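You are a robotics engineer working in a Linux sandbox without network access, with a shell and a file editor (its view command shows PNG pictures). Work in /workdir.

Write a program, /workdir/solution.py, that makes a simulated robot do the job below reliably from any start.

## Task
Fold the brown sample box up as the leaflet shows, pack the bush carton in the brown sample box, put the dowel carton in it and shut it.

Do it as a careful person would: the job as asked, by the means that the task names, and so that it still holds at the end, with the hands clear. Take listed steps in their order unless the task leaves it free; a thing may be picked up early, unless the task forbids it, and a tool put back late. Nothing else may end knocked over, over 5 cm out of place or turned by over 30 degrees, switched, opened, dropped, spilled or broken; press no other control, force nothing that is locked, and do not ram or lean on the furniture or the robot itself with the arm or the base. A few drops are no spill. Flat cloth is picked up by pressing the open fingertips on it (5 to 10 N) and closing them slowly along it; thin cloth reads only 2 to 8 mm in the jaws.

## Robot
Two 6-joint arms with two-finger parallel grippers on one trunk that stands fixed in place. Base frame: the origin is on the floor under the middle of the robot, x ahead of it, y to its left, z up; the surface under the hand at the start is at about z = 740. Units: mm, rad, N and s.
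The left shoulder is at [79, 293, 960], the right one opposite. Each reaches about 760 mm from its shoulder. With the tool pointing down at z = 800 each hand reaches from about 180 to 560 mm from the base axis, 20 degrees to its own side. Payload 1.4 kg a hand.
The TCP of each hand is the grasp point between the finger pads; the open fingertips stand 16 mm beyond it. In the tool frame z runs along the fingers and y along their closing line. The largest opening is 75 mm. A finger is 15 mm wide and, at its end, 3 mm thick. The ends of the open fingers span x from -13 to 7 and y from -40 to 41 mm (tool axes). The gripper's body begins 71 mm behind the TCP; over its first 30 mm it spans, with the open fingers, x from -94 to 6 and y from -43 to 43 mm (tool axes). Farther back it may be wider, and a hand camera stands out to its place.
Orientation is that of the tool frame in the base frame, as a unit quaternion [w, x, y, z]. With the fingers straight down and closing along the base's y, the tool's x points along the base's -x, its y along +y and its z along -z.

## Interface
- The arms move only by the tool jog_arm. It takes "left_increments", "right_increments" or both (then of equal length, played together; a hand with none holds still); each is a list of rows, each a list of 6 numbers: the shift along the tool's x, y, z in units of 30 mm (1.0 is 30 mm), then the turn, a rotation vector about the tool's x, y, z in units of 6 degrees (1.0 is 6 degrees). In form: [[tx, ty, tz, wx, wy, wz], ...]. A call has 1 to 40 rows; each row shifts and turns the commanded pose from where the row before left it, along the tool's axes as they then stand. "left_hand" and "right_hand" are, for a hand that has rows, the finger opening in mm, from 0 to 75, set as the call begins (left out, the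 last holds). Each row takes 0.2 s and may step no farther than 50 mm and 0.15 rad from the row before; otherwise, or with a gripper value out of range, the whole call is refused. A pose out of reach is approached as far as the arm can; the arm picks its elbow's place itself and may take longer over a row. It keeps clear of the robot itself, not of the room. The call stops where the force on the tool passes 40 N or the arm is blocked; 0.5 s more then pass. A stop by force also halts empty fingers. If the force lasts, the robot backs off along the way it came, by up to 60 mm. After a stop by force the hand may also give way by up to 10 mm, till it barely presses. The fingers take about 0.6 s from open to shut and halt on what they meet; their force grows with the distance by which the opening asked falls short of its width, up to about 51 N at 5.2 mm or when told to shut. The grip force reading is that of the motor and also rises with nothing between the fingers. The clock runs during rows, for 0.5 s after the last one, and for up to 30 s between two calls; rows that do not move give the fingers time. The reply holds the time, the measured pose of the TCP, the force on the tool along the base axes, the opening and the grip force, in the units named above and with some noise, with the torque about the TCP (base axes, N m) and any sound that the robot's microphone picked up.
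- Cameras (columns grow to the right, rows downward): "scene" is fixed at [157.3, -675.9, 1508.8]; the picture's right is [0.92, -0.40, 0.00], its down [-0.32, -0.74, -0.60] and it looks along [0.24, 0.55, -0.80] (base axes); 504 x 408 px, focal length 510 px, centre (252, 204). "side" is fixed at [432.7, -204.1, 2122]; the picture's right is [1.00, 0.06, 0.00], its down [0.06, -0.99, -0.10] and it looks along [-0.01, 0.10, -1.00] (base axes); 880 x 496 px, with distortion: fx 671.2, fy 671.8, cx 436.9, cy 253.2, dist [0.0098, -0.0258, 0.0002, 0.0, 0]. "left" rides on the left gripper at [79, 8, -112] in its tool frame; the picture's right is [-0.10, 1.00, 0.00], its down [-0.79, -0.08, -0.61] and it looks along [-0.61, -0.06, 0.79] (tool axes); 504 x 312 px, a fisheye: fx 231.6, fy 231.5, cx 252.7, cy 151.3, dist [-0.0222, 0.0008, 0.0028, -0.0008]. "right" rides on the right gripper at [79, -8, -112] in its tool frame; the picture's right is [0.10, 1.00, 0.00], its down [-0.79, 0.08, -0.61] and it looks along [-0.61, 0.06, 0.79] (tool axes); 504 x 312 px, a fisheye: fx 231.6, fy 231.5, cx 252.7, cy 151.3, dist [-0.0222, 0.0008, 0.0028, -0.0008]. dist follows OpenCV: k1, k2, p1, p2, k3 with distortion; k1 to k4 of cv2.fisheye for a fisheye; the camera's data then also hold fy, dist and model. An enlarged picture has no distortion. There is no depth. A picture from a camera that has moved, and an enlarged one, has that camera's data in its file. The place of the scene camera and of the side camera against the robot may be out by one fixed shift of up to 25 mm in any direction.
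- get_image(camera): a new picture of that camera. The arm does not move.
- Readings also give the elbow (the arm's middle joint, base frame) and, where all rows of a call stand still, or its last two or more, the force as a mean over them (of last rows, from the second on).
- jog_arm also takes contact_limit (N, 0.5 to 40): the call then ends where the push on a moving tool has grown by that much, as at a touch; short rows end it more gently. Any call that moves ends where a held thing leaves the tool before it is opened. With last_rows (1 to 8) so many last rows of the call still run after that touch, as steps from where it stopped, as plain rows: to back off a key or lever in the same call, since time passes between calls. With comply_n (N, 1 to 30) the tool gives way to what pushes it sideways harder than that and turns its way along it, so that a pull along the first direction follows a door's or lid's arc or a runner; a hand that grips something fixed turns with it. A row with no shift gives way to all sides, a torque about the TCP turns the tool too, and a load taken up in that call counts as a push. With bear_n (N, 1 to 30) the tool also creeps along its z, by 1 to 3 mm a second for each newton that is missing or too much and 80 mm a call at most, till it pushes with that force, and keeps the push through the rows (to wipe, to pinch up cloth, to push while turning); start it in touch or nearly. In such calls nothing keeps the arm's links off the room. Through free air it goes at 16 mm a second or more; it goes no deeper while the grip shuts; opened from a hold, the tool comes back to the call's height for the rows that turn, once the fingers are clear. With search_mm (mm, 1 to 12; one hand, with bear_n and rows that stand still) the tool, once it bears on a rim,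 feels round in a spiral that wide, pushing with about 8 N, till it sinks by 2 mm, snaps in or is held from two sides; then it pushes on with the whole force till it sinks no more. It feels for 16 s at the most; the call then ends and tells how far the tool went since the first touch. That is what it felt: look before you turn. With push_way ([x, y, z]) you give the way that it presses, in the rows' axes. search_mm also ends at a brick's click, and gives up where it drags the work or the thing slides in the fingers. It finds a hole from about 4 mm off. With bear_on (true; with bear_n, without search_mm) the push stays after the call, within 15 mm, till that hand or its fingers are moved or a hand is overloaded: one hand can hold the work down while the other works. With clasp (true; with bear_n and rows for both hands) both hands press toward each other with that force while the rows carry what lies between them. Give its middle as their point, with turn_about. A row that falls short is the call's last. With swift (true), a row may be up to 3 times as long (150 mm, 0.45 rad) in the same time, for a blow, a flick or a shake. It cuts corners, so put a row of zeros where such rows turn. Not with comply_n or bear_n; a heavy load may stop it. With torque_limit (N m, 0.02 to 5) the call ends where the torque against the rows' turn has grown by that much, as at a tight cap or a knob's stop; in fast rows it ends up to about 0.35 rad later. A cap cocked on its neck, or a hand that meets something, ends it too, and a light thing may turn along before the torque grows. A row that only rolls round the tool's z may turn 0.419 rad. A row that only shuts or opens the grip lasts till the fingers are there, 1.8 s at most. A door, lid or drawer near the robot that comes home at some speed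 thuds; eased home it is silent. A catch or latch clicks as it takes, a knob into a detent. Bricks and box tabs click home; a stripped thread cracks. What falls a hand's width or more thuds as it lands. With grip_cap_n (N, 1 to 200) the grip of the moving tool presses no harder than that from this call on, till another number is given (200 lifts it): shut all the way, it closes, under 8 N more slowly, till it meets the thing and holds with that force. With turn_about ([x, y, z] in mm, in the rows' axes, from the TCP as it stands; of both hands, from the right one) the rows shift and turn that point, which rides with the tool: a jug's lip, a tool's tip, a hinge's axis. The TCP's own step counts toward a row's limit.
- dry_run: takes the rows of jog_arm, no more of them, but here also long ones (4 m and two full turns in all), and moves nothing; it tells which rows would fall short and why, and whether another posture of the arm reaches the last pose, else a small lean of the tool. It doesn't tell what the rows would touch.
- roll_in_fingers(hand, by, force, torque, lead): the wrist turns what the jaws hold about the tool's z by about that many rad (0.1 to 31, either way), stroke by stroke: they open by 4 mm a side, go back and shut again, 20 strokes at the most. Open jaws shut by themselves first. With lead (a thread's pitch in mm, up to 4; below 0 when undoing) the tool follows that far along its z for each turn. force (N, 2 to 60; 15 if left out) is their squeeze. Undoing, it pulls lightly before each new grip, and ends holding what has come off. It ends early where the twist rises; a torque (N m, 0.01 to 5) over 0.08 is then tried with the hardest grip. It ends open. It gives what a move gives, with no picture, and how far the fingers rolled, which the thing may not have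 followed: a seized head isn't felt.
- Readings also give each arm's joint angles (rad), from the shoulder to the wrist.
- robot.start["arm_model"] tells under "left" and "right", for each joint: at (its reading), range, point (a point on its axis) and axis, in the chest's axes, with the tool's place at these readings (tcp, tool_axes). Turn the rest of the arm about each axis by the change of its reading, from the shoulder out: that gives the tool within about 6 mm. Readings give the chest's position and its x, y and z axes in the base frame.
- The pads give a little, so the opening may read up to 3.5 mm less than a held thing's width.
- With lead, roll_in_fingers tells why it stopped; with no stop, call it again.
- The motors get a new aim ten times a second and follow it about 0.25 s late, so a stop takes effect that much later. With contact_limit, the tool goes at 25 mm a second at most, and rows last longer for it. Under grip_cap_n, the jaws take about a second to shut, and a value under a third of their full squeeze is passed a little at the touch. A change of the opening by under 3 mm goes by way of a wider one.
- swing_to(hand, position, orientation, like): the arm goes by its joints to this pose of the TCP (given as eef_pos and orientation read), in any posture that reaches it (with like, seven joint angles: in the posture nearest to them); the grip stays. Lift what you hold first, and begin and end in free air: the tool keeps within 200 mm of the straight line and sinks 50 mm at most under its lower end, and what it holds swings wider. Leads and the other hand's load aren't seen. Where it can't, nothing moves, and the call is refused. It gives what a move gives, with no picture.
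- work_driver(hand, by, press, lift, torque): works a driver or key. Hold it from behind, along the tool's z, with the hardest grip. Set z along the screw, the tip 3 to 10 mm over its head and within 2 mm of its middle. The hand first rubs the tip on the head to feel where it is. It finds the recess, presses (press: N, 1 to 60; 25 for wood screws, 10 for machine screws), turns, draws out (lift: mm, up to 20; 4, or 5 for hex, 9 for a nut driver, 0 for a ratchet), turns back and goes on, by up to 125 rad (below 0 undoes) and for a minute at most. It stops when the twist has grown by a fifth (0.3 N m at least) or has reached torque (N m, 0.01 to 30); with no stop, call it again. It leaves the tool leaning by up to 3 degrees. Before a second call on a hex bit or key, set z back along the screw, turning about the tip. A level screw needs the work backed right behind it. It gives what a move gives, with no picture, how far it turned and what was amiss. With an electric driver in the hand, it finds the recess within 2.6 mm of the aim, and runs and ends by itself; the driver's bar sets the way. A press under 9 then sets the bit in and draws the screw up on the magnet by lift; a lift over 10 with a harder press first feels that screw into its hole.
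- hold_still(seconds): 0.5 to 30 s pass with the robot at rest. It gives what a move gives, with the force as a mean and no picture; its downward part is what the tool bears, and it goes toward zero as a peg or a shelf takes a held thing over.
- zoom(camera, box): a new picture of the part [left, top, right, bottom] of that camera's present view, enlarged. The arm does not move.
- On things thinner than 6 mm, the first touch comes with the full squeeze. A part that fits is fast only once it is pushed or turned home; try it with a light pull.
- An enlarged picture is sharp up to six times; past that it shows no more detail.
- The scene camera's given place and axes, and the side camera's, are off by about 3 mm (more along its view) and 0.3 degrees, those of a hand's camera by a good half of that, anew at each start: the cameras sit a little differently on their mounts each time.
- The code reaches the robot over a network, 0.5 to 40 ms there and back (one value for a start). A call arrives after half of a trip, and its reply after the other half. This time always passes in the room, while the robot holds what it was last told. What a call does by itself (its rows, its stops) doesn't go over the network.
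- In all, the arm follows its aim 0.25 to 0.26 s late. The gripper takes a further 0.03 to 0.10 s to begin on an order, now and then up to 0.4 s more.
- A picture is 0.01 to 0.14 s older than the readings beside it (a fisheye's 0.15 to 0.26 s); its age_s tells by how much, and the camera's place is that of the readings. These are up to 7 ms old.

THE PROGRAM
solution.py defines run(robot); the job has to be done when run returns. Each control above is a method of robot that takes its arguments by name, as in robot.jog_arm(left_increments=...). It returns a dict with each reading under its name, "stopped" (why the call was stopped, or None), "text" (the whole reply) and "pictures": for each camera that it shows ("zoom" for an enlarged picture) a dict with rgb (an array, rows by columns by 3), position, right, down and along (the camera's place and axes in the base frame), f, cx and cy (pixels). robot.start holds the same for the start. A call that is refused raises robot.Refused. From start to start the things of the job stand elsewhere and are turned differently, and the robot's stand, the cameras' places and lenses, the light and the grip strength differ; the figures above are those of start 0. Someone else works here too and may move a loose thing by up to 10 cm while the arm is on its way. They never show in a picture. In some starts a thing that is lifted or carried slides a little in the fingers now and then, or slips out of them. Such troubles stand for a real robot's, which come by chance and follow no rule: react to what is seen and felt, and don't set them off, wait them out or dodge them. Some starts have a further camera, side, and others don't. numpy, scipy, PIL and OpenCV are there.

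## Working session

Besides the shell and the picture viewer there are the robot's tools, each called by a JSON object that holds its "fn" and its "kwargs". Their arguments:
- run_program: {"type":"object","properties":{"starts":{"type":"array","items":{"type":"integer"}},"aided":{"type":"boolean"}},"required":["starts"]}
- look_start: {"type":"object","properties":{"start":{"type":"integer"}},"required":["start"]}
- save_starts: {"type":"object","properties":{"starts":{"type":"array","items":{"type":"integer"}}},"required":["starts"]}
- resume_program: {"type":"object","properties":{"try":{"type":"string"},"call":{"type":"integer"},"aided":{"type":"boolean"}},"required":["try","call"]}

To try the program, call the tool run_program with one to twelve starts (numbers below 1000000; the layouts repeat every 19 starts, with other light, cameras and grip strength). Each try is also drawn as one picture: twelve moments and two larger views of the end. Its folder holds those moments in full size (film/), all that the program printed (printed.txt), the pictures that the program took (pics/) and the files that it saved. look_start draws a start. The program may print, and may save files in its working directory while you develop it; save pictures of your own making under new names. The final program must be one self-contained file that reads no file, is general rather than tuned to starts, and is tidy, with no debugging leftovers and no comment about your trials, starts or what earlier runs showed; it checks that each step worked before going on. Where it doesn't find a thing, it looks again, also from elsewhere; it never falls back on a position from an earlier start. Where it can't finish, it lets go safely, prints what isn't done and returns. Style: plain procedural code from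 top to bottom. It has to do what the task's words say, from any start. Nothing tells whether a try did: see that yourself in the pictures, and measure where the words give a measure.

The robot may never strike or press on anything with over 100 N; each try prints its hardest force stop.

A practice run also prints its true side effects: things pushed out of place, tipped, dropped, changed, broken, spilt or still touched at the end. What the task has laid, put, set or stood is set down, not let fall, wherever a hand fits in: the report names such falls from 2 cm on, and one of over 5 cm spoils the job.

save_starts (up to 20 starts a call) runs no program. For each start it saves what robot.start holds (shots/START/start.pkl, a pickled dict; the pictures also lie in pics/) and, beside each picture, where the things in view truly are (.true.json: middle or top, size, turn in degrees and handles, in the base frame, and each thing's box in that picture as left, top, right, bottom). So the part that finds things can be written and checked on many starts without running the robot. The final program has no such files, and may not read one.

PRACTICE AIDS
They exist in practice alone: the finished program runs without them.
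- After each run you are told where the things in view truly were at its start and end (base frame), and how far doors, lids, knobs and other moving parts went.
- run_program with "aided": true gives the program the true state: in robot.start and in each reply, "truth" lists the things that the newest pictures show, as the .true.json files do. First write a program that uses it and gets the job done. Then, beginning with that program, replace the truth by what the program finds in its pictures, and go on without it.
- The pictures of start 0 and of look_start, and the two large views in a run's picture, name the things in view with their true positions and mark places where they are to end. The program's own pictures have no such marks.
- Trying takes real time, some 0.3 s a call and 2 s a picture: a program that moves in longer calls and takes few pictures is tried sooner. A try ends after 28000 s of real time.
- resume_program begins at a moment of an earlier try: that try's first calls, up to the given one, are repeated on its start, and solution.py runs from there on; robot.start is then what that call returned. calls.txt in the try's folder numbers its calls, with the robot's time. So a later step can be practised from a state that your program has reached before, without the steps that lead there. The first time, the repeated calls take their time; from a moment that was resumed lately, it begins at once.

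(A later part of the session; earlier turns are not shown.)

```bash
cd /workdir; cat dev/parts/c_setup.py
```

```text
# ---------------------------------------------------------------- getting ready

# Views of the whole table, the left hand's mirrored for the right: x, y, z, turn, pitch, roll.
SURVEY = ((290, 200, 990, 0, 0, 0), (290, 200, 990, 0, -30, 0), (350, 170, 900, 45, -10, 20))
SURVEY_MORE = ((330, 330, 990, 0, -15, -10), (300, 150, 980, -30, 15, 0), (380, 200, 960, 25, -20, 0))
# Views of the blank at its first station, for both hands alike: x, z, turn, pitch, roll.
CLOSE_VIEWS = ((300, 880, 0, -5, 0), (310, 830, 50, -15, 0), (350, 815, 45, 10, -22), (370, 810, 0, -35, 0),
               (350, 815, -50, 10, 22), (310, 830, -45, -15, -10))
# Places of the box (x, y, yaw) that keep the work within reach and clear of the robot and the leaflet.
FAR_SIDE_STATION = (335, -35, 180)
NEAR_SIDE_STATION = (392, -25, 175)
FRONT_STATION = (362, -25, 177)
NEAR_WING_STATION = (392, -25, 178)
LID_STATION = (375, -20, 177)
PARKING_Y = 250


def rest(*hands):
    """Out of the other hand's way."""
    travel({hand: pose(facing(180), (280, 330 if hand == 'left' else -380, 930)) for hand in hands})


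def retreat():
    """Let go of the box and draw both hands back from the work. A carton stays in the fingers."""
    for hand in HANDS:
        restart(hand)
        T = S.goal[hand][0]
        back = T @ pose(p=(0, 0, -50))
        try:
            if T[2, 3] < TABLE + 150:
                if not holding(hand):
                    fingers(hand, max(reading(hand, 'width'), 60), FULL_GRIP)
                move({hand: [back, raised(back, 60)]}, slack=100)
        except RuntimeError as trouble:
            print(f'could not draw back: {trouble}')
            restart(hand)


def attempt(action, *arguments):
    """Do something; if the robot stops or cannot reach, draw back and return False."""
    try:
        outcome = action(*arguments)
        return outcome is None or bool(outcome)
    except RuntimeError as trouble:
        print(f'{action.__name__}: {trouble}')
        retreat()
        return False


def survey(x, y, z, turn, pitch, roll):
    travel({hand: pose(facing(180 - s * turn, pitch, s * roll), (x, s * y, z)) for hand, s in zip(HANDS, (1, -1))},
           {hand: 75 for hand in HANDS}, still=1)
    return [snap(hand) for hand in HANDS]


def sightings(views, place):
    found = [(view, *sighting(view, search(view, place, {}, 70, (0, -6, 6)))) for view in views]
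    return [(view, camera, weights) for view, camera, weights, count in found
            if count > 70 and agreement(view, inv(camera), {}) > 0.8]


def find_blank():
    """Find the flat blank, choose the hands' parts, and calibrate the arms on it for a first time."""
    for view_pose in SURVEY + SURVEY_MORE:
        found = []
        for view in survey(*view_pose):
            for yaw in (0, 180):
                place = search(view, np.array([400, 0, yaw]), {}, 450, range(-90, 90, 5))
                found.append((sighting(view, place)[2], *place))
        count, x, y, yaw = max(found)
        if count > 150:
            break
    else:
        return False
    if np.cos(np.radians(yaw)) > 0:
        load_arms(-1)
        y, yaw = -y, 180 - yaw
    place = np.array([x, y, yaw % 360])
    views = [view for view_pose in SURVEY for view in survey(*view_pose)]
    S.sets = [(place, sightings(views, place))]
    S.place = calibrate(S.sets)
    S.cartons = {name: seen_from_afar(views, name) for name in CARTONS}
    return True


def seen_from_afar(views, name):
    for misfit in (0.015, 0.05):
        for view in views:
            place = find_carton(view, name, np.array([450, 100 * S.side]), 420, misfit)
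            if place is not None:
                return place
    return None


def seek_carton(name):
    """Look for a carton all over the table."""
    for view_pose in SURVEY + SURVEY_MORE:
        S.cartons[name] = seen_from_afar(survey(*view_pose), name)
        if S.cartons[name] is not None:
            return
    raise RuntimeError(f'the {name} carton is not to be seen')


def over_carton(place, way, height):
    azimuth, pitch = way
    return on_table(*place) @ at(facing(azimuth, pitch), (0, 0, height))


def way_to_carry(hand, places, pitches):
    """How to hold a carton so that the hand reaches all of these places, and the margin."""
    return choose(hand, lambda *way: [over_carton(place, way, z) for place in places for z in (3, 75)],
                  [(azimuth, pitch) for pitch in pitches for azimuth in (0, 180)], 3, alone=True)


def way_to_press(hand, points, force):
    """The lean and twist with which the fingertips can press on all of these points, and the margin."""
    return choose(hand, lambda *way: [w for p in points for w in (push(leaning(hand, p, *way), (0, 0, -force)),
                                                                 raised(leaning(hand, p, *way), 60))],
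                  [(lean, twist) for lean in (15, 0, 30, -15, 40, 50, 60) for twist in (0, 75, -75)], alone=True)


def see_carton(hand, name, hover):
    """Look at the carton from this pose; if it is not there, look all over. True if it lay where expected."""
    expected = S.cartons[name]
    for T in (hover, hover @ pose(spin(y=12), (-20, 0, -50))):
        travel({hand: T}, {hand: 75}, still=1)
        place = find_carton(snap(hand), name, expected, 170, 0.015)
        if place is not None:
            break
    else:
        seek_carton(name)
        return False
    place[2] += 180 * round((expected[2] - place[2]) / 180)
    S.cartons[name] = place
    return np.linalg.norm((place - expected)[:2]) < 25 and abs((place - expected)[2]) < 20


def slide(goals, ways, force, steps):
    """Press closed fingertips on things and slide them; goals(t) gives each hand's point for t from 0 to 1."""
    def tips(t):
        return {hand: leaning(hand, point, *ways[hand]) for hand, point in goals(t).items()}
    down = np.array([0, 0, -force])
    travel({hand: raised(T, 55) for hand, T in tips(0).items()}, {hand: 0 for hand in ways})
    move({hand: [raised(T, 6), push(T, down)] for hand, T in tips(0).items()}, step=12)
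    landing = {hand: apply(where(hand), TIP) - point for hand, point in goals(0).items()}
    for times in (np.arange(1, steps + 1) / steps, (1, 1), (1, 1)):
        left = {hand: (point + landing[hand] - apply(where(hand), TIP)) * (1, 1, 0) for hand, point in goals(1).items()}
        if max(map(np.linalg.norm, left.values())) < 4:
            break
        move({hand: [push(tips(t)[hand], down + 0.4 * force * d / max(np.linalg.norm(d), 6)) for t in times]
              for hand, d in left.items()}, step=50)
    move({hand: [push(T, down / 3), raised(T, 15), raised(T, 70)] for hand, T in tips(1).items()})


def draw_nearer(hand, name):
    """Slide a carton toward the hand's shoulder with the fingertips."""
    shoulder = S.arm[hand].points[0][:2]

    def goals(t):
        p = S.cartons[name][:2]
        return {hand: np.r_[p + t * (shoulder - p) * max(0.05, 1 - 420 / np.linalg.norm(shoulder - p)), TABLE + 16]}
    way, spare = way_to_press(hand, [goals(t)[hand] for t in (0, 1)], 5)
    if spare < -5:
        raise RuntimeError(f'the {name} carton is out of reach')
    if see_carton(hand, name, raised(leaning(hand, goals(0)[hand], *way), 60)):
        slide(goals, {hand: way}, 5, int(np.linalg.norm(goals(1)[hand] - goals(0)[hand]) / 14) + 2)
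        S.cartons[name] = np.r_[goals(1)[hand][:2], S.cartons[name][2]]


def holding(hand):
    """Whether a carton that was taken up is still in the fingers."""
    if S.held[hand] and abs(reading(hand, 'width') - CARTONS[S.held[hand]][1] + 1) > 4:
        S.held[hand] = None
    return bool(S.held[hand])


def pick(hand, name, way, floor=0):
    """Take the carton up from where it lies. False if it had moved or is not in the fingers."""
    if not see_carton(hand, name, over_carton(S.cartons[name], way, 75)):
        return False
    place, width = S.cartons[name], CARTONS[name][1]
    room = 16 if floor else 30
    move({hand: [over_carton(place, way, 65), over_carton(place, way, 30),
                 push(over_carton(place, way, floor + 2), (0, 0, -2))]}, {hand: width + room}, step=18)
    z = min(apply(where(hand), TIP)[2] - TABLE, floor + 6)
    move({hand: over_carton(place, way, z + 3)}, {hand: width - 9}, step=2, still=3)
    S.held[hand] = name
    if holding(hand):
        move({hand: over_carton(place, way, 85 if floor else 30)}, step=12)
    if not holding(hand):
        move({hand: over_carton(place, way, 85)}, {hand: width + room})
    return holding(hand)


def set_down(hand, name, place, way, floor=0):
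    """Lower the held carton until it bears on what is under it, and let go."""
    low = over_carton(place, way, floor + 4)
    move({hand: [raised(low, 10), push(low, (0, 0, -2))]}, step=12)
    if apply(where(hand), TIP)[2] > TABLE + floor + 17:
        raise RuntimeError(f'the {name} carton does not go down')
    move({hand: raised(low, 1)}, {hand: CARTONS[name][1] + 14}, still=1)
    S.held[hand], S.cartons[name] = None, np.array(place, float)
    move({hand: raised(low, 85)})


def parked(place):
    """Clear of the blank at all of its stations, and in the left hand's easy reach."""
    half = 43 * abs(np.sin(np.radians(place[2]))) + 24 * abs(np.cos(np.radians(place[2])))
    return place[1] - half > max(PARKING_Y, blank_top()) - 32 and place[0] > 280 and span('left', (*place[:2], 0)) < 450


def blank_top():
    """A carton at this y or beyond is clear of the blank as it now lies."""
    corners = np.concatenate([outline for *_, outline in PANELS.values()])
    return apply(on_table(*S.place), np.c_[corners, np.zeros(len(corners))])[:, 1].max() + 55


def move_carton(name):
    """One step toward the parking place. A carton on the right is first put where the left hand gets at it."""
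    place, other = S.cartons[name], S.cartons['dowel' if name == 'bush' else 'bush']
    hand = 'left' if place[1] > -60 else 'right'
    slots = [(x, max(PARKING_Y, blank_top()), 0) for x in range(310, 490, 10)] if hand == 'left' else [(285, -15, 90)]
    slot = max(slots, key=lambda slot: min(np.linalg.norm(slot[:2] - other[:2]), 110))
    options = [(way_to_carry(hand, (place, goal), (0, -12, 12)), goal) for goal in (slot, np.add(slot, (0, 0, 180)))]
    (way, spare), slot = max(options, key=lambda option: (min(option[0][1], 3), -abs(option[0][0][1])))
    if spare < 0:
        draw_nearer(hand, name)
    elif holding(hand) or pick(hand, name, way):
        travel({hand: over_carton(slot, way, 45)})
        if holding(hand):
            set_down(hand, name, slot, way)
        else:
            seek_carton(name)
    if hand == 'right':
        rest(hand)


def park_cartons():
    """Bring both cartons out of the blank's way, to where the left hand can pack them later."""
    for _ in range(14):
        for name in CARTONS:
            if S.cartons[name] is None and not attempt(seek_carton, name):
                return False
        waiting = [name for name, place in S.cartons.items() if not parked(place)]
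        if not waiting:
            return True
        attempt(move_carton, min(waiting, key=lambda name: S.cartons[name][0]))
    return False


def drag(station):
    """Slide the blank toward a station with both hands, aiming beyond it since the fingertips creep on the card.
    Where one hand cannot get at it, the other brings it nearer first."""
    beyond = np.clip(0.3 * (station - S.place), (-15, -25, -4), (15, 25, 4))
    start, goal = on_table(*S.place), on_table(*station + beyond)

    def best(hand, spots, end):
        options = [(*way_to_press(hand, [apply(box, spot) for box in (start, end)], 8), spot) for spot in spots]
        return max(options, key=lambda option: (min(option[1], 3), -max(abs(option[0][0]), 30)))
    plans = {'left': best('left', [(0, -115, 2), (0, -165, 2), (-55, -115, 2)], goal),
             'right': best('right', [(0, 230, 2), (0, 180, 2), (-55, 180, 2)], goal)}
    for hand, (way, spare, _) in plans.items():
        if spare < 0 or way[0] > 40:
            goal = on_table(station[0] + 20, station[1] - (80 if hand == 'left' else -10), S.place[2])
            plans = {OTHER[hand]: best(OTHER[hand], [(0, 50, 2), (0, 0, 2), (0, 100, 2)], goal)}
            rest(hand)
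            break

    def goals(t):
        box = on_table(*S.place + t * (place_of(goal) - S.place))
        return {hand: apply(box, spot) for hand, (_, _, spot) in plans.items()}
    longest = max(np.linalg.norm(goals(1)[hand] - goals(0)[hand]) for hand in plans)
    slide(goals, {hand: plan[0] for hand, plan in plans.items()}, 8, int(longest / 13) + 2)
    S.place = place_of(goal)


def overlook(*unsure):
    """Find the box from high above, with one hand or the other."""
    for hand, y, pitch in (('right', -70, -5), ('left', 120, -5), ('right', -200, -20), ('left', 30, -20)):
        rest(OTHER[hand])
        p = (np.clip(S.place[0] - 50, 270, 380), y, 950)
        travel({hand: pose(facing(homeward(hand, p), pitch), p)}, None if holding(hand) else {hand: 75}, still=1)
        if look(hand, *unsure):
            return
    raise RuntimeError('the box is not to be seen')


def crease_frame(name):
    """On a crease, with x across it toward the panel's edge and z up."""
    parent, point, (ax, ay), _ = PANELS[name]
    frame = pose(spin(z=np.degrees(np.arctan2(ax, -ay))), (*point, 0))
    return on_table(*S.place) @ panel_frames(S.angles)[parent] @ frame


def inner_tip(way, opening):
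    lean, _, camera = way
    return np.array([5 if lean > 0 else -8 if lean < 0 else 0, -camera * opening / 2, 16])


def astride(crease, way, roll, opening, x, z, press=0, share=1, shove=0):
    """Fingers closing across a crease and rolled inward, the inner tip at (x, z); share is its part of the press.
    A way is the tool's lean toward its camera, its place along the crease, and the side its camera is on."""
    lean, along, camera = way
    tip = inner_tip(way, opening)
    T = crease @ at(spin(y=-roll) @ facing(90 * camera, -lean), (x, along, z), tip)
    return push(T, crease[:3, :3] @ (-shove, 0, -press), tip * (1, share, 1))


def carry(station):
    """Pinch a standing side and slide the box to a station."""
    shift = on_table(*station) @ inv(on_table(*S.place))

    def pinch(name, way, z, moved=np.eye(4)):
        tilt = 90 - S.angles[name]
        return astride(moved @ crease_frame(name), way, -tilt, 0, 28 * np.tan(np.radians(tilt)), z)
    options = [(name, (lean, along, camera)) for lean in (0, 15, -15, 30, -30) for name in ('near side', 'far side')
               if S.angles[name] > 65 for along, camera in ((-25, 1), (-25, -1), (25, 1), (25, -1))]
    plans = {hand: choose(hand, lambda *option: [pinch(*option, z, moved) for moved in (np.eye(4), shift) for z in (30, 90)],
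                          options, alone=True) for hand in ('right', 'left')}
    hand = max(plans, key=lambda hand: min(plans[hand][1], 5))
    option = plans[hand][0]
    rest(OTHER[hand])
    travel({hand: pinch(*option, 90)[0]}, {hand: 45})
    move({hand: pinch(*option, 30)}, step=18)
    fingers(hand, 0, 20)
    move({hand: pinch(*option, 30, shift)}, step=10, turn=2.5, still=1)
    fingers(hand, 45, FULL_GRIP)
    move({hand: pinch(*option, 90, shift)})
    S.place = np.array(station, float)


def near_station(station, shift, turn):
    return np.linalg.norm((S.place - station)[:2]) < shift and abs(S.place[2] - station[2]) < turn


def bring_to(station, shift=12, turn=3):
    for _ in range(5):
        if near_station(station, shift, turn):
            return True
        attempt(carry if S.angles['far side'] > 65 else drag, station)
        attempt(overlook)
    return near_station(station, shift, turn)


def lay_out_blank():
    """Slide the blank in front of the robot, and calibrate the arms on it from close by."""
    if not (attempt(overlook) and bring_to(FAR_SIDE_STATION, 18, 5)):
        return False
    views = []
    for x, z, turn, pitch, roll in CLOSE_VIEWS:
        places = {'left': (x, 100, z), 'right': (x, -215, z)}
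        travel({hand: pose(facing(homeward(hand, p) + turn, pitch, roll), p) for hand, p in places.items()},
               {hand: 75 for hand in HANDS}, still=1)
        views += [snap(hand) for hand in HANDS]
    found = sightings(views, S.place)
    if min(sum(view.hand == hand for view, *_ in found) for hand in HANDS) < 3:
        return False
    S.place = calibrate(S.sets + [(S.place, found)])
    return True
```

```bash
cd /workdir; cat dev/parts/d_fold.py
```

```text
# ---------------------------------------------------------------- folding
# A crease that is held at an angle springs back to about 0.63 * (angle - 10), so each panel is folded too far.

# Panels that are raised from the table. name: (hand, width, places along the crease and sides for the camera)
CREASES = {'far side': ('right', 55.3, ((-30, 1), (-30, -1), (-10, 1), (-10, -1))),
           'near side': ('right', 55.3, ((40, 1), (40, -1), (55, 1), (55, -1))),
           'inner': ('left', 53.7, ((20, 1), (-20, -1), (0, 1), (0, -1))),
           'far wing': ('right', 47.2, ((-220, 1), (-220, -1))),
           'near wing': ('right', 47.2, ((220, 1), (220, -1))),
           'flap': ('right', 46.7, ((35, 1), (-35, -1)))}


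def springs_back_to(angle):
    return 0.63 * (angle - 10)


def needed_for(rest_angle):
    return rest_angle / 0.63 + 10


def fingertips(hand, crease, way):
    """(x, z) of the inner and of the outer fingertip in the crease's frame."""
    width = reading(hand, 'width')
    return apply(inv(crease) @ where(hand), [inner_tip(way, width), inner_tip(way, -width)])[:, ::2]


def way_across(name, stances, leans=(0, 15, 25, -15)):
    """The tool's lean, its place along the crease and the camera's side, such that these stances are reached."""
    hand, _, places = CREASES[name]
    crease = crease_frame(name)
    return choose(hand, lambda *way: [astride(crease, way, *stance) for stance in stances],
                  [(lean, *place) for lean in leans for place in places])


def lift(name, leans):
    """Squeeze the panel between its edge and a fingertip anchored at the crease, and roll it up about that tip.
    The crease is stiffest at about 15 degrees; there the hand presses hardest, shoves inward and tightens."""
    hand, width, _ = CREASES[name]
    way, _ = way_across(name, [(42, 50, 0, 0, 7), (0, 63, 0, 75), (0, 60, 0, 0, 18), (25, 50, 0, 0, 11)], leans)
    crease, angle = crease_frame(name), S.angles[name]
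    extent = width * np.cos(np.radians(angle))

    def stance(*numbers):
        return astride(crease, way, *numbers)

    def both_down(x, z, press=0, share=0):
        return stance(-np.degrees(2.5 / extent), extent + 9, x, z, press, share)
    travel({hand: stance(0, extent + 9, -4, 75)[0]}, {hand: extent + 9})
    move({hand: both_down(-4, 9)}, step=15, still=1)
    trim(hand)
    move({hand: [both_down(-4, 3), both_down(-4, 2, 4)]}, step=3)
    x, z = fingertips(hand, crease, way)[0]
    move({hand: both_down(x, z, 17, 0.6)})
    for opening in extent + 1 - 3.2 * np.arange(4):
        fingers(hand, opening)
        if reading(hand, 'gripper_force') > 4:
            break
    x = fingertips(hand, crease, way)[0, 0]
    for roll, press, shove, squeeze in ((0, 20, 1, 0), (6, 20, 4, 12), (14, 20, 4, 12), (25, 19, 3, 11),
                                        (33, 14, 2, 9), (42, 11, 1, 6)):
        if reading(hand, 'gripper_force') < squeeze:
            opening, x = opening - 3.2, x + 1
        move({hand: stance(roll, opening + 2, x, z, press, 1, shove)}, {hand: opening}, turn=3.5)
        if roll > 10 and reading(hand, 'gripper_force') < 1.5:
            break
    else:
        wait(3)
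    x = fingertips(hand, crease, way)[0, 0]
    move({hand: stance(roll, 70, x - 5, 2.5, 4)}, {hand: 70}, still=1)
    S.bias[hand] = np.zeros(6)
    move({hand: [stance(roll, 70, x - 5, 8), stance(0.7 * roll, 70, x - 13, 20), stance(0, 70, x - 17, 80)]})
    S.angles[name] = max(angle, springs_back_to(angle + roll + 4))


def bend(name, most):
    """Pinch the half-raised panel upright, and roll it on over the crease as far as the arm can."""
    hand, width, _ = CREASES[name]
    crease, extent = crease_frame(name), width * np.cos(np.radians(S.angles[name]))

    def pinch(roll, depth, press=0):
        return roll, 0, -depth * np.sin(np.radians(roll)), 1.5 + depth * np.cos(np.radians(roll)), press
    for roll in most - np.arange(0, 20, 5):
        way, spare = way_across(name, [pinch(roll, 17, 6), (0, 0, extent / 2, 80), pinch(0, 15, 2), pinch(roll / 2, 16, 3)])
        if spare > -8:
            break

    def stance(*numbers):
        return astride(crease, way, *numbers)
    travel({hand: stance(0, 0, extent / 2 + 1, 82)[0]}, {hand: extent + 22})
    move({hand: stance(0, 0, extent / 2 + 1, 16.5)}, step=15)
    move({hand: stance(*pinch(0, 15, 2))}, {hand: 0}, 15, step=5, still=4)
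    move({hand: [stance(*pinch(roll / 2, 16, 3)), stance(*pinch(roll, 17, 6))]}, {hand: 0}, 25, turn=4.5)
    wait(7)
    S.angles[name] = max(S.angles[name], springs_back_to(85 + roll))
    back = min(S.angles[name] - 87, -3)
    move({hand: stance(*pinch(max(back, -15), 16, 1))}, turn=6)
    fingers(hand, 45 - back, FULL_GRIP)
    move({hand: stance(0, 0, -back / 2, 85)})


def flatten(name, angle):
    """Anchor one fingertip well inside a standing panel, and close the other finger down on it."""
    hand, width, _ = CREASES[name]
    crease, x = crease_frame(name), -width - 8
    way, _ = way_across(name, [(8, 75, x, 80), (8, 75, x, 2, 12), (30, 60, x, 2, 12)])

    def stance(*numbers):
        return astride(crease, way, *numbers)
    travel({hand: stance(6, 75, x + 12, 80)[0]}, {hand: 75})
    move({hand: [stance(6, 75, x + 12, 30), stance(8, 75, x, 10), stance(8, 75, x, 2, 12)]}, step=15)
    move({hand: stance(30, 75, x, 2, 12)}, turn=4.5)
    for opening in (65, 55, 45, 37, 30, 25, 21, 17, 13):
        move({hand: stance(30, opening, x - 3, 2, 12)}, {hand: opening})
        inner, outer = fingertips(hand, crease, way)
        if np.degrees(np.arctan2(outer[1] - inner[1] + 3, outer[0])) > angle - 2:
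            break
    wait(7)
    S.angles[name] = max(S.angles[name], springs_back_to(angle))
    for opening in (opening + 12, opening / 2 + 43, 75):
        move({hand: stance(30, opening, x + 2, 2, 8)}, {hand: opening})
    move({hand: [stance(15, 75, x + 5, 8), stance(6, 75, x + 14, 30), stance(0, 75, x + 16, 85)]}, step=15)


def inspect(name):
    """Look at a panel from the side on which its edge stands out against the table."""
    hand = CREASES[name][0]
    stance = (0, 0, 45 if S.angles[name] < 55 else -35, 90)
    way, _ = way_across(name, [stance, (0, 60, 0, 0, 14)])
    travel({hand: astride(crease_frame(name), way, *stance)[0]}, {hand: 75}, still=1)
    if not look(hand, name):
        overlook(name)


def raise_panel(name, station, least, roll):
    """Work on a panel until it rests at the least angle or more; roll is how far the hand may lie over."""
    rest(OTHER[CREASES[name][0]])
    aim, leans = least + 4, (0, 15, -15, 25)
    for _ in range(16):
        if not attempt(inspect, name):
            continue
        angle = S.angles[name]
        if angle >= least:
            return True
        if not near_station(station, 20, 5):
            bring_to(station)
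            rest(OTHER[CREASES[name][0]])
        elif angle < 30 or not roll:
            attempt(lift, name, leans)
            leans = leans if S.angles[name] > angle + 8 else leans[1:] + leans[:1]
        elif angle < 66:
            attempt(bend, name, roll)
        else:
            attempt(flatten, name, needed_for(aim))
            aim += 3
    return False


def fold_sides():
    return (raise_panel('far side', FAR_SIDE_STATION, 80, 55) and bring_to(NEAR_SIDE_STATION)
            and raise_panel('near side', NEAR_SIDE_STATION, 80, 45))


def hold_down(hand, T, force):
    """Press the blank on the table with the closed fingertips."""
    travel({hand: raised(T, 70)}, {hand: 0})
    move({hand: [raised(T, 8), push(T, (0, 0, -force))]}, step=20)


def lift_off(hand):
    T = S.goal[hand][0]
    move({hand: [raised(T, 4), raised(T, 70)]})


def fold_ear(hand, name, angle):
    """Fork the ear from above and twist it round its upright crease."""
    side = PANELS[name][0]
    outward, end = np.sign(PANELS[name][3].mean(0))
    box, start, standing = on_table(*S.place), S.angles[name], S.angles[side]

    def fork(way, ear, wall=85, up=0):
        camera, pitch = way
        x, z = np.array([0, end * camera, 0]), np.array([-outward, 0, 0])
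        R = spin(x=end * max(0, 20 - ear)) @ spin(z=outward * end * pitch) @ np.array([x, np.cross(z, x), z]).T
        frame = box @ panel_frames({side: wall, name: ear})[name]
        return raised(frame @ at(R, (outward * 120.8, end * (116.8 + 1.5 * camera), 1.5)), up)
    way, _ = choose(hand, lambda *way: [fork(way, start, standing, 64)] + [fork(way, a) for a in np.linspace(start, angle, 6)],
                    [(-1, 0), (1, 20), (-1, 15), (1, 30), (-1, -15), (1, 10), (-1, 30), (1, 40)])
    travel({hand: fork(way, start, standing, 64)}, {hand: 36})
    move({hand: fork(way, start, standing)}, step=20)
    fingers(hand, 4)
    move({hand: [fork(way, a) for a in np.linspace(start + 10, angle, 10)]})
    wait(7)
    S.angles[name] = springs_back_to(angle)
    move({hand: [fork(way, a) for a in np.linspace(angle - 10, S.angles[name], 5)]}, {hand: 12})
    fingers(hand, 20)
    move({hand: fork(way, S.angles[name], up=64)})


def look_along(hand, y, *unsure):
    """Look at the box from over its middle line, from the hand's own end."""
    T = on_table(*S.place) @ at(facing(90 if hand == 'right' else -90), (0, y, 105))
    travel({hand: T}, {hand: 75}, still=1)
    if not look(hand, *unsure):
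        overlook(*unsure)


def fold_ear_pair(end, hand, spot, angle):
    """Fold both ears at one end, while the other hand holds the blank at a spot near its other end."""
    holder, names = OTHER[hand], [f'near {end} ear', f'far {end} ear']

    def fold(name):
        p = apply(on_table(*S.place), spot)
        way, _ = choose(holder, lambda *way: [push(leaning(holder, p, *way), (0, 0, -12)), raised(leaning(holder, p, *way), 70)],
                        [(lean, twist) for lean in (32, 22) for twist in (0, 35, -35)], alone=True)
        hold_down(holder, leaning(holder, p, *way), 12)
        fold_ear(hand, name, angle)
        lift_off(holder)
    rest(holder)
    for _ in range(7):
        if not attempt(look_along, hand, -110 * np.sign(spot[1]), *names):
            continue
        waiting = [name for name in names if S.angles[name] < 65]
        if not waiting:
            return True
        if near_station(FRONT_STATION, 20, 5):
            attempt(fold, waiting[0])
        else:
            bring_to(FRONT_STATION)
    return False


def fold_ears():
    """The inner wall gets its first crease in between, while the front ears are still out of the way."""
    return (bring_to(FRONT_STATION) and fold_ear_pair('back', 'right', (0, -170, 2), 155)
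            and raise_panel('inner', FRONT_STATION, 30, 0) and fold_ear_pair('front', 'left', (0, 220, 2), 140))


def roll_front():
    """Sweep the front wall up, fork it and the inner wall together over the ears, and rock the tabs home."""
    crease, way = crease_frame('front'), (-22, 48, 1)

    def stance(*numbers):
        return astride(crease, way, *numbers)

    def bear(force, roll=0):
        return push(stance(roll, 10, -8.5, 15)[0], (0, 0, -force), (-90, 0, -71))
    travel({'left': stance(-35, 0, 140, 70)[0]}, {'left': 0})
    hold_down('right', on_table(*S.place) @ at(facing(90, -42), (0, 45, 2)), 14)
    move({'left': [stance(roll, 0, x, z) for roll, x, z in ((-35, 135, 6), (-35, 95, 6), (-35, 80, 35), (-25, 50, 70),
                                                            (-20, 15, 82), (-15, -14, 80))]}, step=12)
    move({'left': stance(-15, 60, -14, 80)}, {'left': 60}, step=10, still=1)
    move({'left': stance(-45, 60, -17, 80)}, turn=5)
    move({'left': stance(-48, 43, -26, 76)}, {'left': 43}, step=4)
    move({'left': [stance(-r, 43, 2 - 43 * np.cos(np.radians(r)), 42 + 43 * np.sin(np.radians(r))) for r in (36, 24, 12, 0)]},
         turn=4)
    for press in (4, 8, 12, 16):
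        move({'left': stance(0, 43, -40, 24, press)}, step=8, still=1)
        if fingertips('left', crease, way)[0, 1] < 43:
            break
    for opening in (33, 30, 27, 27, 27):
        move({'left': stance(0, 10, -8.5, 13, 4)}, {'left': 0}, step=8, still=4)
        if not 12 < reading('left', 'width') < 32:
            break
        move({'left': stance(0, opening, 3 - opening, 12, 4)}, {'left': opening}, step=8, still=2)
    heard = ''
    for _ in range(3 if 6 < reading('left', 'width') < 12 else 0):
        move({'left': bear(0)}, {'left': 7.5}, still=3)
        move({'left': bear(20)}, still=4)
        for roll in (4, -3, 6, -3, 0):
            move({'left': bear(20, roll)}, turn=3, still=2)
            heard += S.reply['text']
        move({'left': bear(0)}, {'left': 16}, still=2)
        heard += S.reply['text']
        if heard.count('click') >= 2:
            move({'left': bear(20)}, still=8)
            break
    move({'left': stance(0, 60, -45, 14)}, {'left': 60}, still=2)
    move({'left': stance(-15, 60, -45, 90)})
    lift_off('right')
    return heard.count('click') >= 2


def fold_front():
    for _ in range(4):
        if bring_to(FRONT_STATION, 20, 5) and attempt(roll_front):
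            S.angles.update({'near side': 89, 'far side': 89, 'near front ear': 90, 'far front ear': 90,
                             'front': 90, 'top': 80, 'inner': 100})
        else:
            S.angles.update(front=50, top=2, inner=48)
        rest('right')
        if attempt(look_along, 'left', -110, 'front') and S.angles['front'] > 82:
            return True
    return False


def crease_lid():
    """The lid's wings and flap can only be creased while the lid lies on the table."""
    return (raise_panel('far wing', FRONT_STATION, 86, 60) and bring_to(NEAR_WING_STATION)
            and raise_panel('near wing', NEAR_WING_STATION, 86, 46) and bring_to(LID_STATION, 20, 5)
            and raise_panel('flap', LID_STATION, 45, 0))
```

```bash
cd /workdir; cat dev/parts/e_shut.py dev/parts/z_run.py; cat dev/wrap.py; cat dev/tr.py; cat dev/off.py; cat dev/mock3.py
```

```text
# ---------------------------------------------------------------- packing and shutting

def poke(y, z, roll, offset, force=(0, 0)):
    """Over the box's middle line, the hand rolled toward the front. The point that lies offset mm toward the front
    from between the fingertips is at (y, z), and exerts the force along y and z."""
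    box, tip = on_table(*S.place), (0, offset, 16)
    return push(box @ at(facing(0, 0, roll), (0, y, z), tip), box[:3, :3] @ (0, *force), tip)


def behind_lid(back, lid, lean=45, out=115):
    """Closed fingertips on the lid's outside, so far out from its crease, with the hinges at these angles."""
    return poke(*apply(panel_frames({'back': back, 'lid': lid})['lid'], (0, 131.7 + out, 0))[1:], -lean, 3)


def on_flap(lid, flap):
    return apply(panel_frames({'back': 90, 'lid': lid, 'flap': flap})['flap'], (0, 274.8 + 27, 0))[1:]


def see_box(*unsure):
    """Look at the folded box from over its front, with the left hand."""
    rest('right')
    travel({'left': poke(-110, 125, 15, 0)[0]}, {'left': 75}, still=1)
    if not look('left', *unsure):
        overlook(*unsure)


def pinch_front():
    def grip(pitch, z):
        return on_table(*S.place) @ at(facing(0, pitch), (0, -73, z))
    (pitch,), _ = choose('left', lambda pitch: [grip(pitch, 30), grip(pitch, 90)], [(-10,), (-20,), (-30,)], alone=True)
    travel({'left': grip(pitch, 90)}, {'left': 45})
    move({'left': grip(pitch, 30)}, step=15)
    fingers('left', 0, 20)
    if not 6 < reading('left', 'width') < 13:
        raise RuntimeError('the front wall is not in the fingers')


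def push_back_up():
    """Tip the box by its front wall, slip the other hand under the lid, and push the back wall upright."""
    travel({'right': poke(345, 75, -45, 3)[0]}, {'right': 0})
    pinch_front()
    box, level = on_table(*S.place), S.goal['left'][0]
    move({'left': box @ hinge((1, 0, 0), (0, -78, 0), 12) @ inv(box) @ level}, turn=3)
    move({'right': [poke(330, 20, -45, 3), poke(250, 20, -45, 3)]}, step=20)
    move({'left': raised(level, -2)}, turn=3)
    move({'right': [behind_lid(back, 0, 45, 125) for back in (25, 35, 45)] + [behind_lid(back, 0) for back in (55, 65, 75)]
          + [behind_lid(85, 0, 40), behind_lid(90, 6, 40)]}, step=15)
    wait(7)
    move({'right': [behind_lid(back, 0) for back in (80, 70, 60, 50, 40)] + [poke(290, 110, -45, 3)]})
    fingers('left', 45, FULL_GRIP)
    move({'left': raised(level, 70)})
    S.angles['back'] = springs_back_to(90)


def raise_back():
    for _ in range(5):
        if not attempt(see_box, 'back'):
            continue
        if S.angles['back'] > 38:
            return True
        if near_station(LID_STATION, 25, 6):
            attempt(push_back_up)
        else:
            bring_to(LID_STATION)
    return False


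def slot_in_box(x):
    return place_of(on_table(*S.place) @ pose(spin(z=90), (x, 5, 0)))


def reach_in_box(name):
    """How far the carton reaches toward the box's walls; 1 where it would begin to hinder the wings or the flap."""
    corners = (np.indices((2, 2, 1)).reshape(3, -1).T - (0.5, 0.5, 0)) * CARTONS[name]
    corners = apply(inv(on_table(*S.place)) @ on_table(*S.cartons[name]), corners)
    return abs((corners[:, :2] - (0, 7)) / (81, 64)).max()


def put_in(name, x):
    """Take a carton up, look at the box once more, and set the carton down in it, x from its middle."""
    if not holding('left'):
        options = [(way_to_carry('left', (S.cartons[name], slot_in_box(x) + (0, 0, turn)), (0, -10, 10)), turn)
                   for turn in (0, 180)]
        (way, spare), turn = max(options, key=lambda option: (min(option[0][1], 3), -abs(option[0][0][1])))
        if spare < 0:
            move_carton(name)
            return False
        S.carry = way, np.array([0, 0, turn])
        if not pick('left', name, way, 3 if reach_in_box(name) < 1.3 else 0):
            return False
    way, turn = S.carry
    move({'left': raised(S.goal['left'][0], TABLE + 100 - S.goal['left'][0][2, 3])})
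    travel({'left': over_carton(slot_in_box(x) + turn, way, 84)}, still=1)
    if holding('left') and not look('left'):
        overlook()
        rest('right')
    travel({'left': over_carton(slot_in_box(x) + turn, way, 80)})
    if not holding('left'):
        seek_carton(name)
        return False
    set_down('left', name, slot_in_box(x) + turn, way, 3)
    return see_carton('left', name, S.goal['left'][0]) and reach_in_box(name) < 1


def pack(name, x):
    for _ in range(8):
        if attempt(put_in, name, x):
            return True
    return False


def pack_bush():
    return pack('bush', -35)


def pack_dowel():
    return pack('dowel', 35)


def swing_lid():
    """The left hand keeps the box from sliding while the right pushes the lid more than half shut."""
    back, lid = S.angles['back'], S.angles['lid']
    travel({'right': poke(300, 130, -45, 3)[0]}, {'right': 0})
    pinch_front()
    move({'right': [behind_lid(a, lid) for a in np.linspace(back - 15, 85, 6)] + [behind_lid(90, max(12, lid), 35)]}, step=15)
    move({'left': poke(-78, 32, 0, 15)}, {'left': 30}, FULL_GRIP, still=1)
    move({'left': [poke(-78, 48, 20, 15), poke(-78, 50, 50, 15)]}, turn=4.5)
    move({'right': [behind_lid(90, a, 40 - a / 4, 100) for a in (25, 40, 55) if a > lid]
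          + [behind_lid(90, 55, 26, 100)]}, step=15)
    S.angles.update(back=90, lid=54)


def tuck_lid():
    """A left fingertip folds the flap in behind the front wall, against the right hand standing behind the box;
    the other fingertip then presses the lid down."""
    def fold_flap(lid, flap):
        p = on_flap(lid, flap)
        y, z = ((76.5, 56.7) - p) / np.linalg.norm((76.5, 56.7) - p)
        force = 0.1 * max(0, flap - start)
        move({'left': poke(*p, 25, 22.5, (force * y + z, force * z - y))}, step=8)
        trim('left', 0.8)
    move({'left': [poke(-150, 60, 50, 15), poke(-140, 170, 25, 22.5)], 'right': behind_lid(90, 55, 45, 85)},
         {'left': 45}, still=1)
    if not look('left', 'lid', 'flap'):
        raise RuntimeError('the box is not where it should be')
    start = S.angles['flap']
    move({'left': poke(*on_flap(55, start) + (-3, 15), 25, 22.5)})
    move({'left': poke(*on_flap(57, start + 7), 25, 22.5, (0, -1.5))}, step=8)
    move({'right': poke(70, 150, -45, 3)})
    travel({'right': poke(97, 90, -18, 0)[0]})
    move({'right': poke(84, 14, -18, 0)}, step=15, still=1)
    trim('right')
    move({'right': [poke(80, 6, -18, 0), poke(80, 1, -18, 0, (0, -14))]}, step=5)
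    S.place = place_of(on_table(*S.place) @ pose(p=(0, apply(inv(on_table(*S.place)) @ where('right'), TIP)[1] - 80, 0)))
    for lid, flap in ((58, start + 10), (59, 74), (60, 86)):
        fold_flap(lid, max(flap, start + 10))
    S.angles.update(lid=58, flap=86)
    look('left', 'lid', 'flap')
    for lid, flap in ((61, 98), (63, 106), (66, 108), (69, 107), (72, 105), (76, 102)):
        fold_flap(lid, flap)
    move({'left': [poke(y, z, roll, -22.5, force) for y, z, roll, force in
                   ((-26, 81, 20, (2, -3)), (-30, 75, 12, (1, -4)), (-34, 68, 5, (0, -5)))]}, step=6, turn=3.5)
    S.bias = {hand: bias * (hand == 'right') for hand, bias in S.bias.items()}
    move({'left': [poke(-38, 62, 0, -22.5, (0, -6)), poke(-40, 58, -5, -22.5, (0, -10))]}, step=6, turn=3.5)
    wait(8)
    lift_off('right')
    S.bias['right'] = np.zeros(6)
    move({'left': [poke(-40, 59, -5, -22.5, (0, -2)), poke(-40, 66, -5, -22.5)]}, step=3)
    move({'left': poke(-40, 130, -5, -22.5)}, step=15)
    S.angles.update(back=90, lid=90, flap=90)


def shut_box():
    for _ in range(5):
        if not attempt(see_box, 'lid', 'back', 'lid'):
            continue
        if min(S.angles['back'], S.angles['lid']) > 82:
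            return True
        if near_station(LID_STATION, 45, 10):
            attempt(swing_lid) and attempt(tuck_lid)
        else:
            bring_to(LID_STATION)
    return False
# ---------------------------------------------------------------- the job

def begin(robot):
    S.robot, S.reply, S.start = robot, robot.start, {key: robot.start[key] for key in ('arm_model', 'chest position')}
    S.grey, S.angles, S.held = {}, dict.fromkeys(PANELS, 0), dict.fromkeys(HANDS)
    load_arms(1)
"""development wrapper: logs calls, pictures and state; not part of the final program"""
import sys,glob,copy,pickle,time,types,traceback,os
import numpy as np
np.set_printoptions(suppress=True,linewidth=220)
def build():
    src='\n\n'.join(open(f).read().rstrip('\n')+'\n' for f in sorted(glob.glob('/workdir/dev/parts/*.py')))
    return src
def load(src=None,path='<sol>'):
    m=types.ModuleType('sol');exec(compile(src or build(),path,'exec'),m.__dict__);return m
NAMES={'right side':'near side','left side':'far side','right front ear':'near front ear','left front ear':'far front ear','right back ear':'near back ear','left back ear':'far back ear','front wall':'front','wall top':'top','inner wall':'inner','back wall':'back','lid':'lid','right lid wing':'near wing','left lid wing':'far wing','lid flap':'flap'}
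def truth(t,side=1):
    """(place, angles, cartons, tilt) in the virtual world"""
    if not t: return None,{},{},0
    d={e['name']:e for e in t};ang={};P=[];Q=[]
    for k,n in NAMES.items():
        e=d.get('brown sample box '+k)
        if e is None: continue
        if side<0: n=n.replace('near','@').replace('far','near').replace('@','far')
        ang[n]=e['now']
        p={'near side':(91.5,0),'far side':(-91.5,0),'front':(0,-76.5),'back':(0,76.5)}.get(n)
        if p: P.append(p);Q.append(np.array(e['pivot'][:2])*(1,side))
    b=d.get('brown sample box');place=None
    if b: P.append((0,0));Q.append(np.array(b['centre'][:2])*(1,side))
    if len(P)>1:
        P=np.array(P)@[1,1j];Q=np.array(Q)@[1,1j]
        y=np.angle(((Q-Q.mean())*np.conj(P-P.mean())).sum());c=Q.mean()-P.mean()*np.exp(1j*y)
        place=np.array([c.real,c.imag,np.degrees(y)%360])
    cart={n:np.array([e['centre'][0],side*e['centre'][1],side*e['yaw'],e['centre'][2],e.get('tilt',0)]) for n in ('bush','dowel') for e in [d.get(n+' carton')] if e}
    return place,ang,cart,(b or {}).get('tilt',0)
class Proxy:
    def __init__(s,robot,sol,n=0):
        s.r=robot;s.sol=sol;s.n=n;s.start=robot.start;s.Refused=robot.Refused;s.hist={};s.log=[];s.pics=[];s.marks={};s.truth=robot.start.get('truth');s.t=robot.start.get('time_s',0);s.tag=''
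    def state(s): return {k:(v if k in('start','arm','sets') else copy.deepcopy(v)) for k,v in vars(s.sol.S).items() if k not in('robot','reply')}
    def __getattr__(s,name):
        def call(**a):
            S=s.sol.S;s.hist[s.n]=s.state()
            r=getattr(s.r,name)(**a);s.n+=1;s.t=r.get('time_s',s.t);s.truth=r.get('truth',s.truth)
            st=[f.name for f in traceback.extract_stack()[:-1] if f.filename.endswith('sol.py')]
            e=dict(n=s.n,name=name,args={k:(v if not k.endswith('ments') else len(v)) for k,v in a.items()},r={k:v for k,v in r.items() if k!='pictures'},stack=st,tag=s.tag)
            s.log.append(e)
            for k,p in r.get('pictures',{}).items(): s.pics.append(dict(n=s.n,cam=a.get('camera'),pic=p,stack=st))
            extra=[l for l in r['text'].split('\n') if l and not l.startswith(('left_','right_','time_s','chest','left joints','right joints','stops so far','truth'))]
            if extra and name!='get_image' and name!='zoom': print(f'  [{s.n}] {st[-4:-2]}',' | '.join(extra)[:170])
            return r
        return call
    def save(s):
        s.hist[s.n]=s.state()
        pickle.dump(dict(hist=s.hist,log=s.log,pics=s.pics,marks=s.marks),open('dev.pkl','wb'))
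def folder(run): return glob.glob(f'/workdir/runs/{run:03d}_*')[0]
def data(run): return pickle.load(open(folder(run)+'/dev.pkl','rb'))
def setup(robot):
    src=build();path=os.path.abspath('sol.py');open(path,'w').write(src);sol=load(src,path)
    return sol,Proxy(robot,sol)
def say(*a): print(*a,file=open('notes.txt','a'))
def instrument(m,P):
    """print what the program believes beside the truth"""
    S=m.S;look=m.look;choose=m.choose
    def short(n): return ''.join(w[0] for w in n.split()[:-1])+n.split()[-1][:4]
    def tr(): return truth(P.truth,S.side)
    def lk(h,*u):
        t=time.time();ok=look(h,*u);p,a,c,tilt=tr()
        d='' if p is None else ' d'+str(((S.place-p+180)%360-180).round(1))
        say(f'{P.n} t{P.t:.0f} look {h[0]}',ok if not ok else '',S.place.round().astype(int),d,' '.join(f"{short(n)} {S.angles[n]:.0f}/{a.get(n,float('nan')):.0f}" for n in m.PANELS if n in u or (n in a and abs(a[n]-S.angles[n])>4)),f'tilt{tilt}'*(tilt>1))
        return ok
    m.look=lk
    sc=m.see_carton
    def see(h,name,hover):
        ok=sc(h,name,hover);c=tr()[2].get(name);p=S.cartons[name]
        say(f'{P.n} t{P.t:.0f} carton',name,h[0],ok,p.round().astype(int),'' if c is None else ((p-c[:3]+90)%180-90).round(1));return ok
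    m.see_carton=see
    def ch(h,path,options,*a,**k):
        r=choose(h,path,options,*a,**k);who=traceback.extract_stack()[-2].name
        if not who.startswith('way_to') and (r[1]<5 or P.verbose): say('  choose',who,h[0],r[0],round(r[1]))
        return r
    m.choose=ch;P.verbose=False
class Abort(Exception): pass
def job(robot,steps,resume=None,extra=None,fails=2):
    """steps: names of step functions (or (name,args)); resume: (run, step name or call number)"""
    m,P=setup(robot);S=m.S;t0=time.time();instrument(m,P);m.P=P
    try:
        if resume:
            d=data(resume[0],robot) ;n=d['marks'].get(resume[1],resume[1]);vars(S).update(copy.deepcopy(d['hist'][n] if n not in d.get('at',{}) else d['at'][n]))
            S.robot=P;S.reply=robot.start;P.n=n;P.hist={k:v for k,v in d['hist'].items() if k<=n};P.marks={k:v for k,v in d['marks'].items() if v<=n}
        else: m.begin(P)
        if extra: extra(m,P)
        rt=m.retreat;cnt=[0]
        def retreat():
            cnt[0]+=1
            if cnt[0]>fails: raise Abort()
            rt()
        m.retreat=retreat
        for name in steps:
            P.marks[name]=P.n
            ok=name(m,P) if callable(name) else m.attempt(getattr(m,name))
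            if callable(name): del P.marks[name]
            p,a,c,_=truth(P.truth,S.side)
            print(f"== {getattr(name,'__name__',name)} {ok} call {P.n} t{P.t:.0f}",'' if p is None else p.round().astype(int))
            if ok is False: break
        print('wall',round(time.time()-t0),' '.join(f'{k}:{v:.0f}' for k,v in truth(P.truth,S.side)[1].items()))
    except Abort: print('ABORT',P.n)
    finally: P.save()
def data(run,robot=None):
    fs=glob.glob(f'/workdir/runs/{run:03d}_*') if isinstance(run,int) else glob.glob(f'/workdir/runs/{run}')
    if len(fs)>1: fs=[f for f in fs if f.split('_')[-1]==os.getcwd().split('_')[-1]]
    return pickle.load(open(fs[0]+'/dev.pkl','rb'))
"""trace of a run: tr.py RUN first last  (true angles that changed, tips, width, grip)"""
import sys
from off import *
d=D(sys.argv[1]);a,b=int(sys.argv[2]),int(sys.argv[3]);last={};lp=None
def short(n): return ''.join(w[0] for w in n.split()[:-1])+n.split()[-1][:4]
for l in d['log']:
    if l['n'] not in d['hist'] : continue
    side=d['hist'][l['n']].get('side',1)
    p,ang,c,tilt=wrap.truth(l['r'].get('truth'),side)
    if a<=l['n']<=b and l['name']!='get_image':
        state(d,l['n']);out=[]
        for h in m.HANDS:
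            if m.real(h)+'_increments' in l['args']:
                T=m.where(h);B=m.on_table(*(S.place));w=m.reading(h,'width')
                tp=m.apply(m.inv(B)@T,[(0,-w/2,16),(0,w/2,16)]).round().astype(int)
                out.append(f"{h[0]} {tp[0]}{tp[1] if w>3 else ''} w{w:.0f} G{m.reading(h,'gripper_force'):.0f} F{np.linalg.norm(m.reading(h,'force')):.0f}")
        ch=' '.join(f'{short(k)}:{v:.0f}' for k,v in ang.items() if abs(v-last.get(k,0))>=1.5)
        mv='' if p is None or (lp is not None and abs(p-lp).max()<1.5) else str(p.round().astype(int))
        if mv: lp=p
        print(l['n'],[f for f in l['stack'] if f not in('move','play','wait','attempt')][-1],*out,ch,mv,f'tilt{tilt:.0f}'*(tilt>1.5),(l['r'].get('stopped') or '')[:60])
        last.update({k:v for k,v in ang.items() if abs(v-last.get(k,0))>=1.5})
    elif l['n']<a: last.update(ang)
"""offline: rebuild views from a logged run"""
import wrap,pickle,glob,numpy as np,copy,time,cv2
from viz import grid,label,bgr
m=wrap.load();S=m.S
def D(run): return pickle.load(open(glob.glob(f'/workdir/runs/{run}')[0]+'/dev.pkl','rb'))
class R:
    def __init__(s,e): s.e=e
    def get_image(s,camera): return {'pictures':{camera:s.e['pic']}}
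def rec(d,n): return [l for l in d['log'] if l['n']<=n and 'left_eef_pos' in l['r']][-1]
def state(d,n):
    vars(S).update(copy.deepcopy(d['hist'][n]));S.reply=rec(d,n)['r']
def view(d,e,fresh=True):
    if fresh: state(d,e['n']-1)
    S.reply=rec(d,e['n'])['r'];S.robot=R(e)
    return m.snap(m.real(e['cam']))
def overlay(v,M,ang,sc=1,tag=''):
    im=bgr(v.lens,sc,170/max(np.percentile(v.lens['rgb'],90),60));F=m.panel_frames(ang)
    for n,(p,_) in m.RIMS.items():
        u=(m.pixels(v,m.apply(M@F[n],p+(0,0,1.5)))+.5)*sc-.5
        cv2.polylines(im,[np.round(np.clip(u,-3e3,3e3)*16).astype('i4')],True,(0,255,0),1,cv2.LINE_AA,4)
    return label(im,tag)
"""kinematic mock with faked vision: python3 mock3.py START step,step [place] [angles]"""
import sys,os,json,glob,numpy as np,traceback
sys.path.insert(0,'/workdir/dev')
import wrap,mock2
i=int(sys.argv[1]);steps=sys.argv[2].split(',');os.chdir('/tmp')
R=mock2.Mock(i);m,P=wrap.setup(R);S=m.S;wrap.instrument(m,P);P.verbose=True;m.begin(P)
p=np.load('/workdir/dev/true_poses.npy')[i];side=-1 if abs(p[2])<1 else 1;m.load_arms(side)
S.place=np.array([p[0],side*p[1],(np.degrees(p[2]) if side>0 else 180-np.degrees(p[2]))%360]);S.sets=[];S.cartons={}
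for f in glob.glob(f'/workdir/shots/{i}/pics/*.true.json'):
    d=json.load(open(f))
    S.cartons.update({k:v[:3] for k,v in wrap.truth(d if isinstance(d,list) else d['things'],side)[2].items()})
if len(sys.argv)>3: S.place=np.array(eval(sys.argv[3]),float);S.cartons={'bush':np.array([310,250,0.]),'dowel':np.array([420,250,0.])}
if len(sys.argv)>4: S.angles.update(eval(sys.argv[4]))
m.look=lambda h,*u:True
m.find_carton=lambda v,name,*a:S.cartons[name].copy()
m.holding=lambda h:bool(S.held[h])
m.sightings=lambda V,p:[(v,0,0) for v in V]
m.calibrate=lambda s:S.place
play=m.play
def pl(ways,o,sl):
    rows=m.plan_rows(ways,sl);w=(999,)
    for k,row in rows:
        q={h:row[h][2] if h in row else S.joints[h] for h in m.HANDS};(a,ra),(b,rb)=(m.spheres(h,q[h]) for h in m.HANDS)
        w=min(w,((np.linalg.norm(a[:,None]-b,axis=2)-ra[:,None]-rb).min()-25,'other'))
        for h in row:
            c,r=m.spheres(h,m.inverse(h,row[h][1],q[h])[0]);c0,_=m.spheres(h,q[h])
            w=min(w,(np.min((c[:,0]-r)[abs(c[:,2]-830)<40+r],initial=999)-185,'body',h),((c0[:,2]-r).min()-742,'table',h),(200*min(*(q[h]-S.arm[h].low),*(S.arm[h].high-q[h]))-5,'joint',h))
    if w[0]<0: print('  TIGHT',P.n+1,round(w[0]),w[1:],[f.name for f in traceback.extract_stack() if f.filename.endswith('sol.py')][-4:-1])
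    return play(ways,o,sl)
m.play=pl
for n in os.environ.get('TRACE','').split(','):
    if n:
        def mk(f):
            def g(*a,**k):
                print('  ',f.__name__,[x.round() if isinstance(x,np.ndarray) and x.size<5 else x for x in a if not callable(x) and np.size(x)<5]);return f(*a,**k)
            g.__name__=f.__name__;return g
        setattr(m,n,mk(getattr(m,n)))
rf=m.roll_front
def roll_front(): rf();return True
m.roll_front=roll_front
rd=m.reading
def reading(h,n):
    who=traceback.extract_stack()[-2].name
    return 9 if (n=='width' and who=='pinch_front') else 10 if n=='gripper_force' else rd(h,n)
m.reading=reading
m.rest(*m.HANDS)
for s in steps: print(i,s,m.attempt(getattr(m,s)),'t',round(R.t),'calls',P.n,S.place.round())
```

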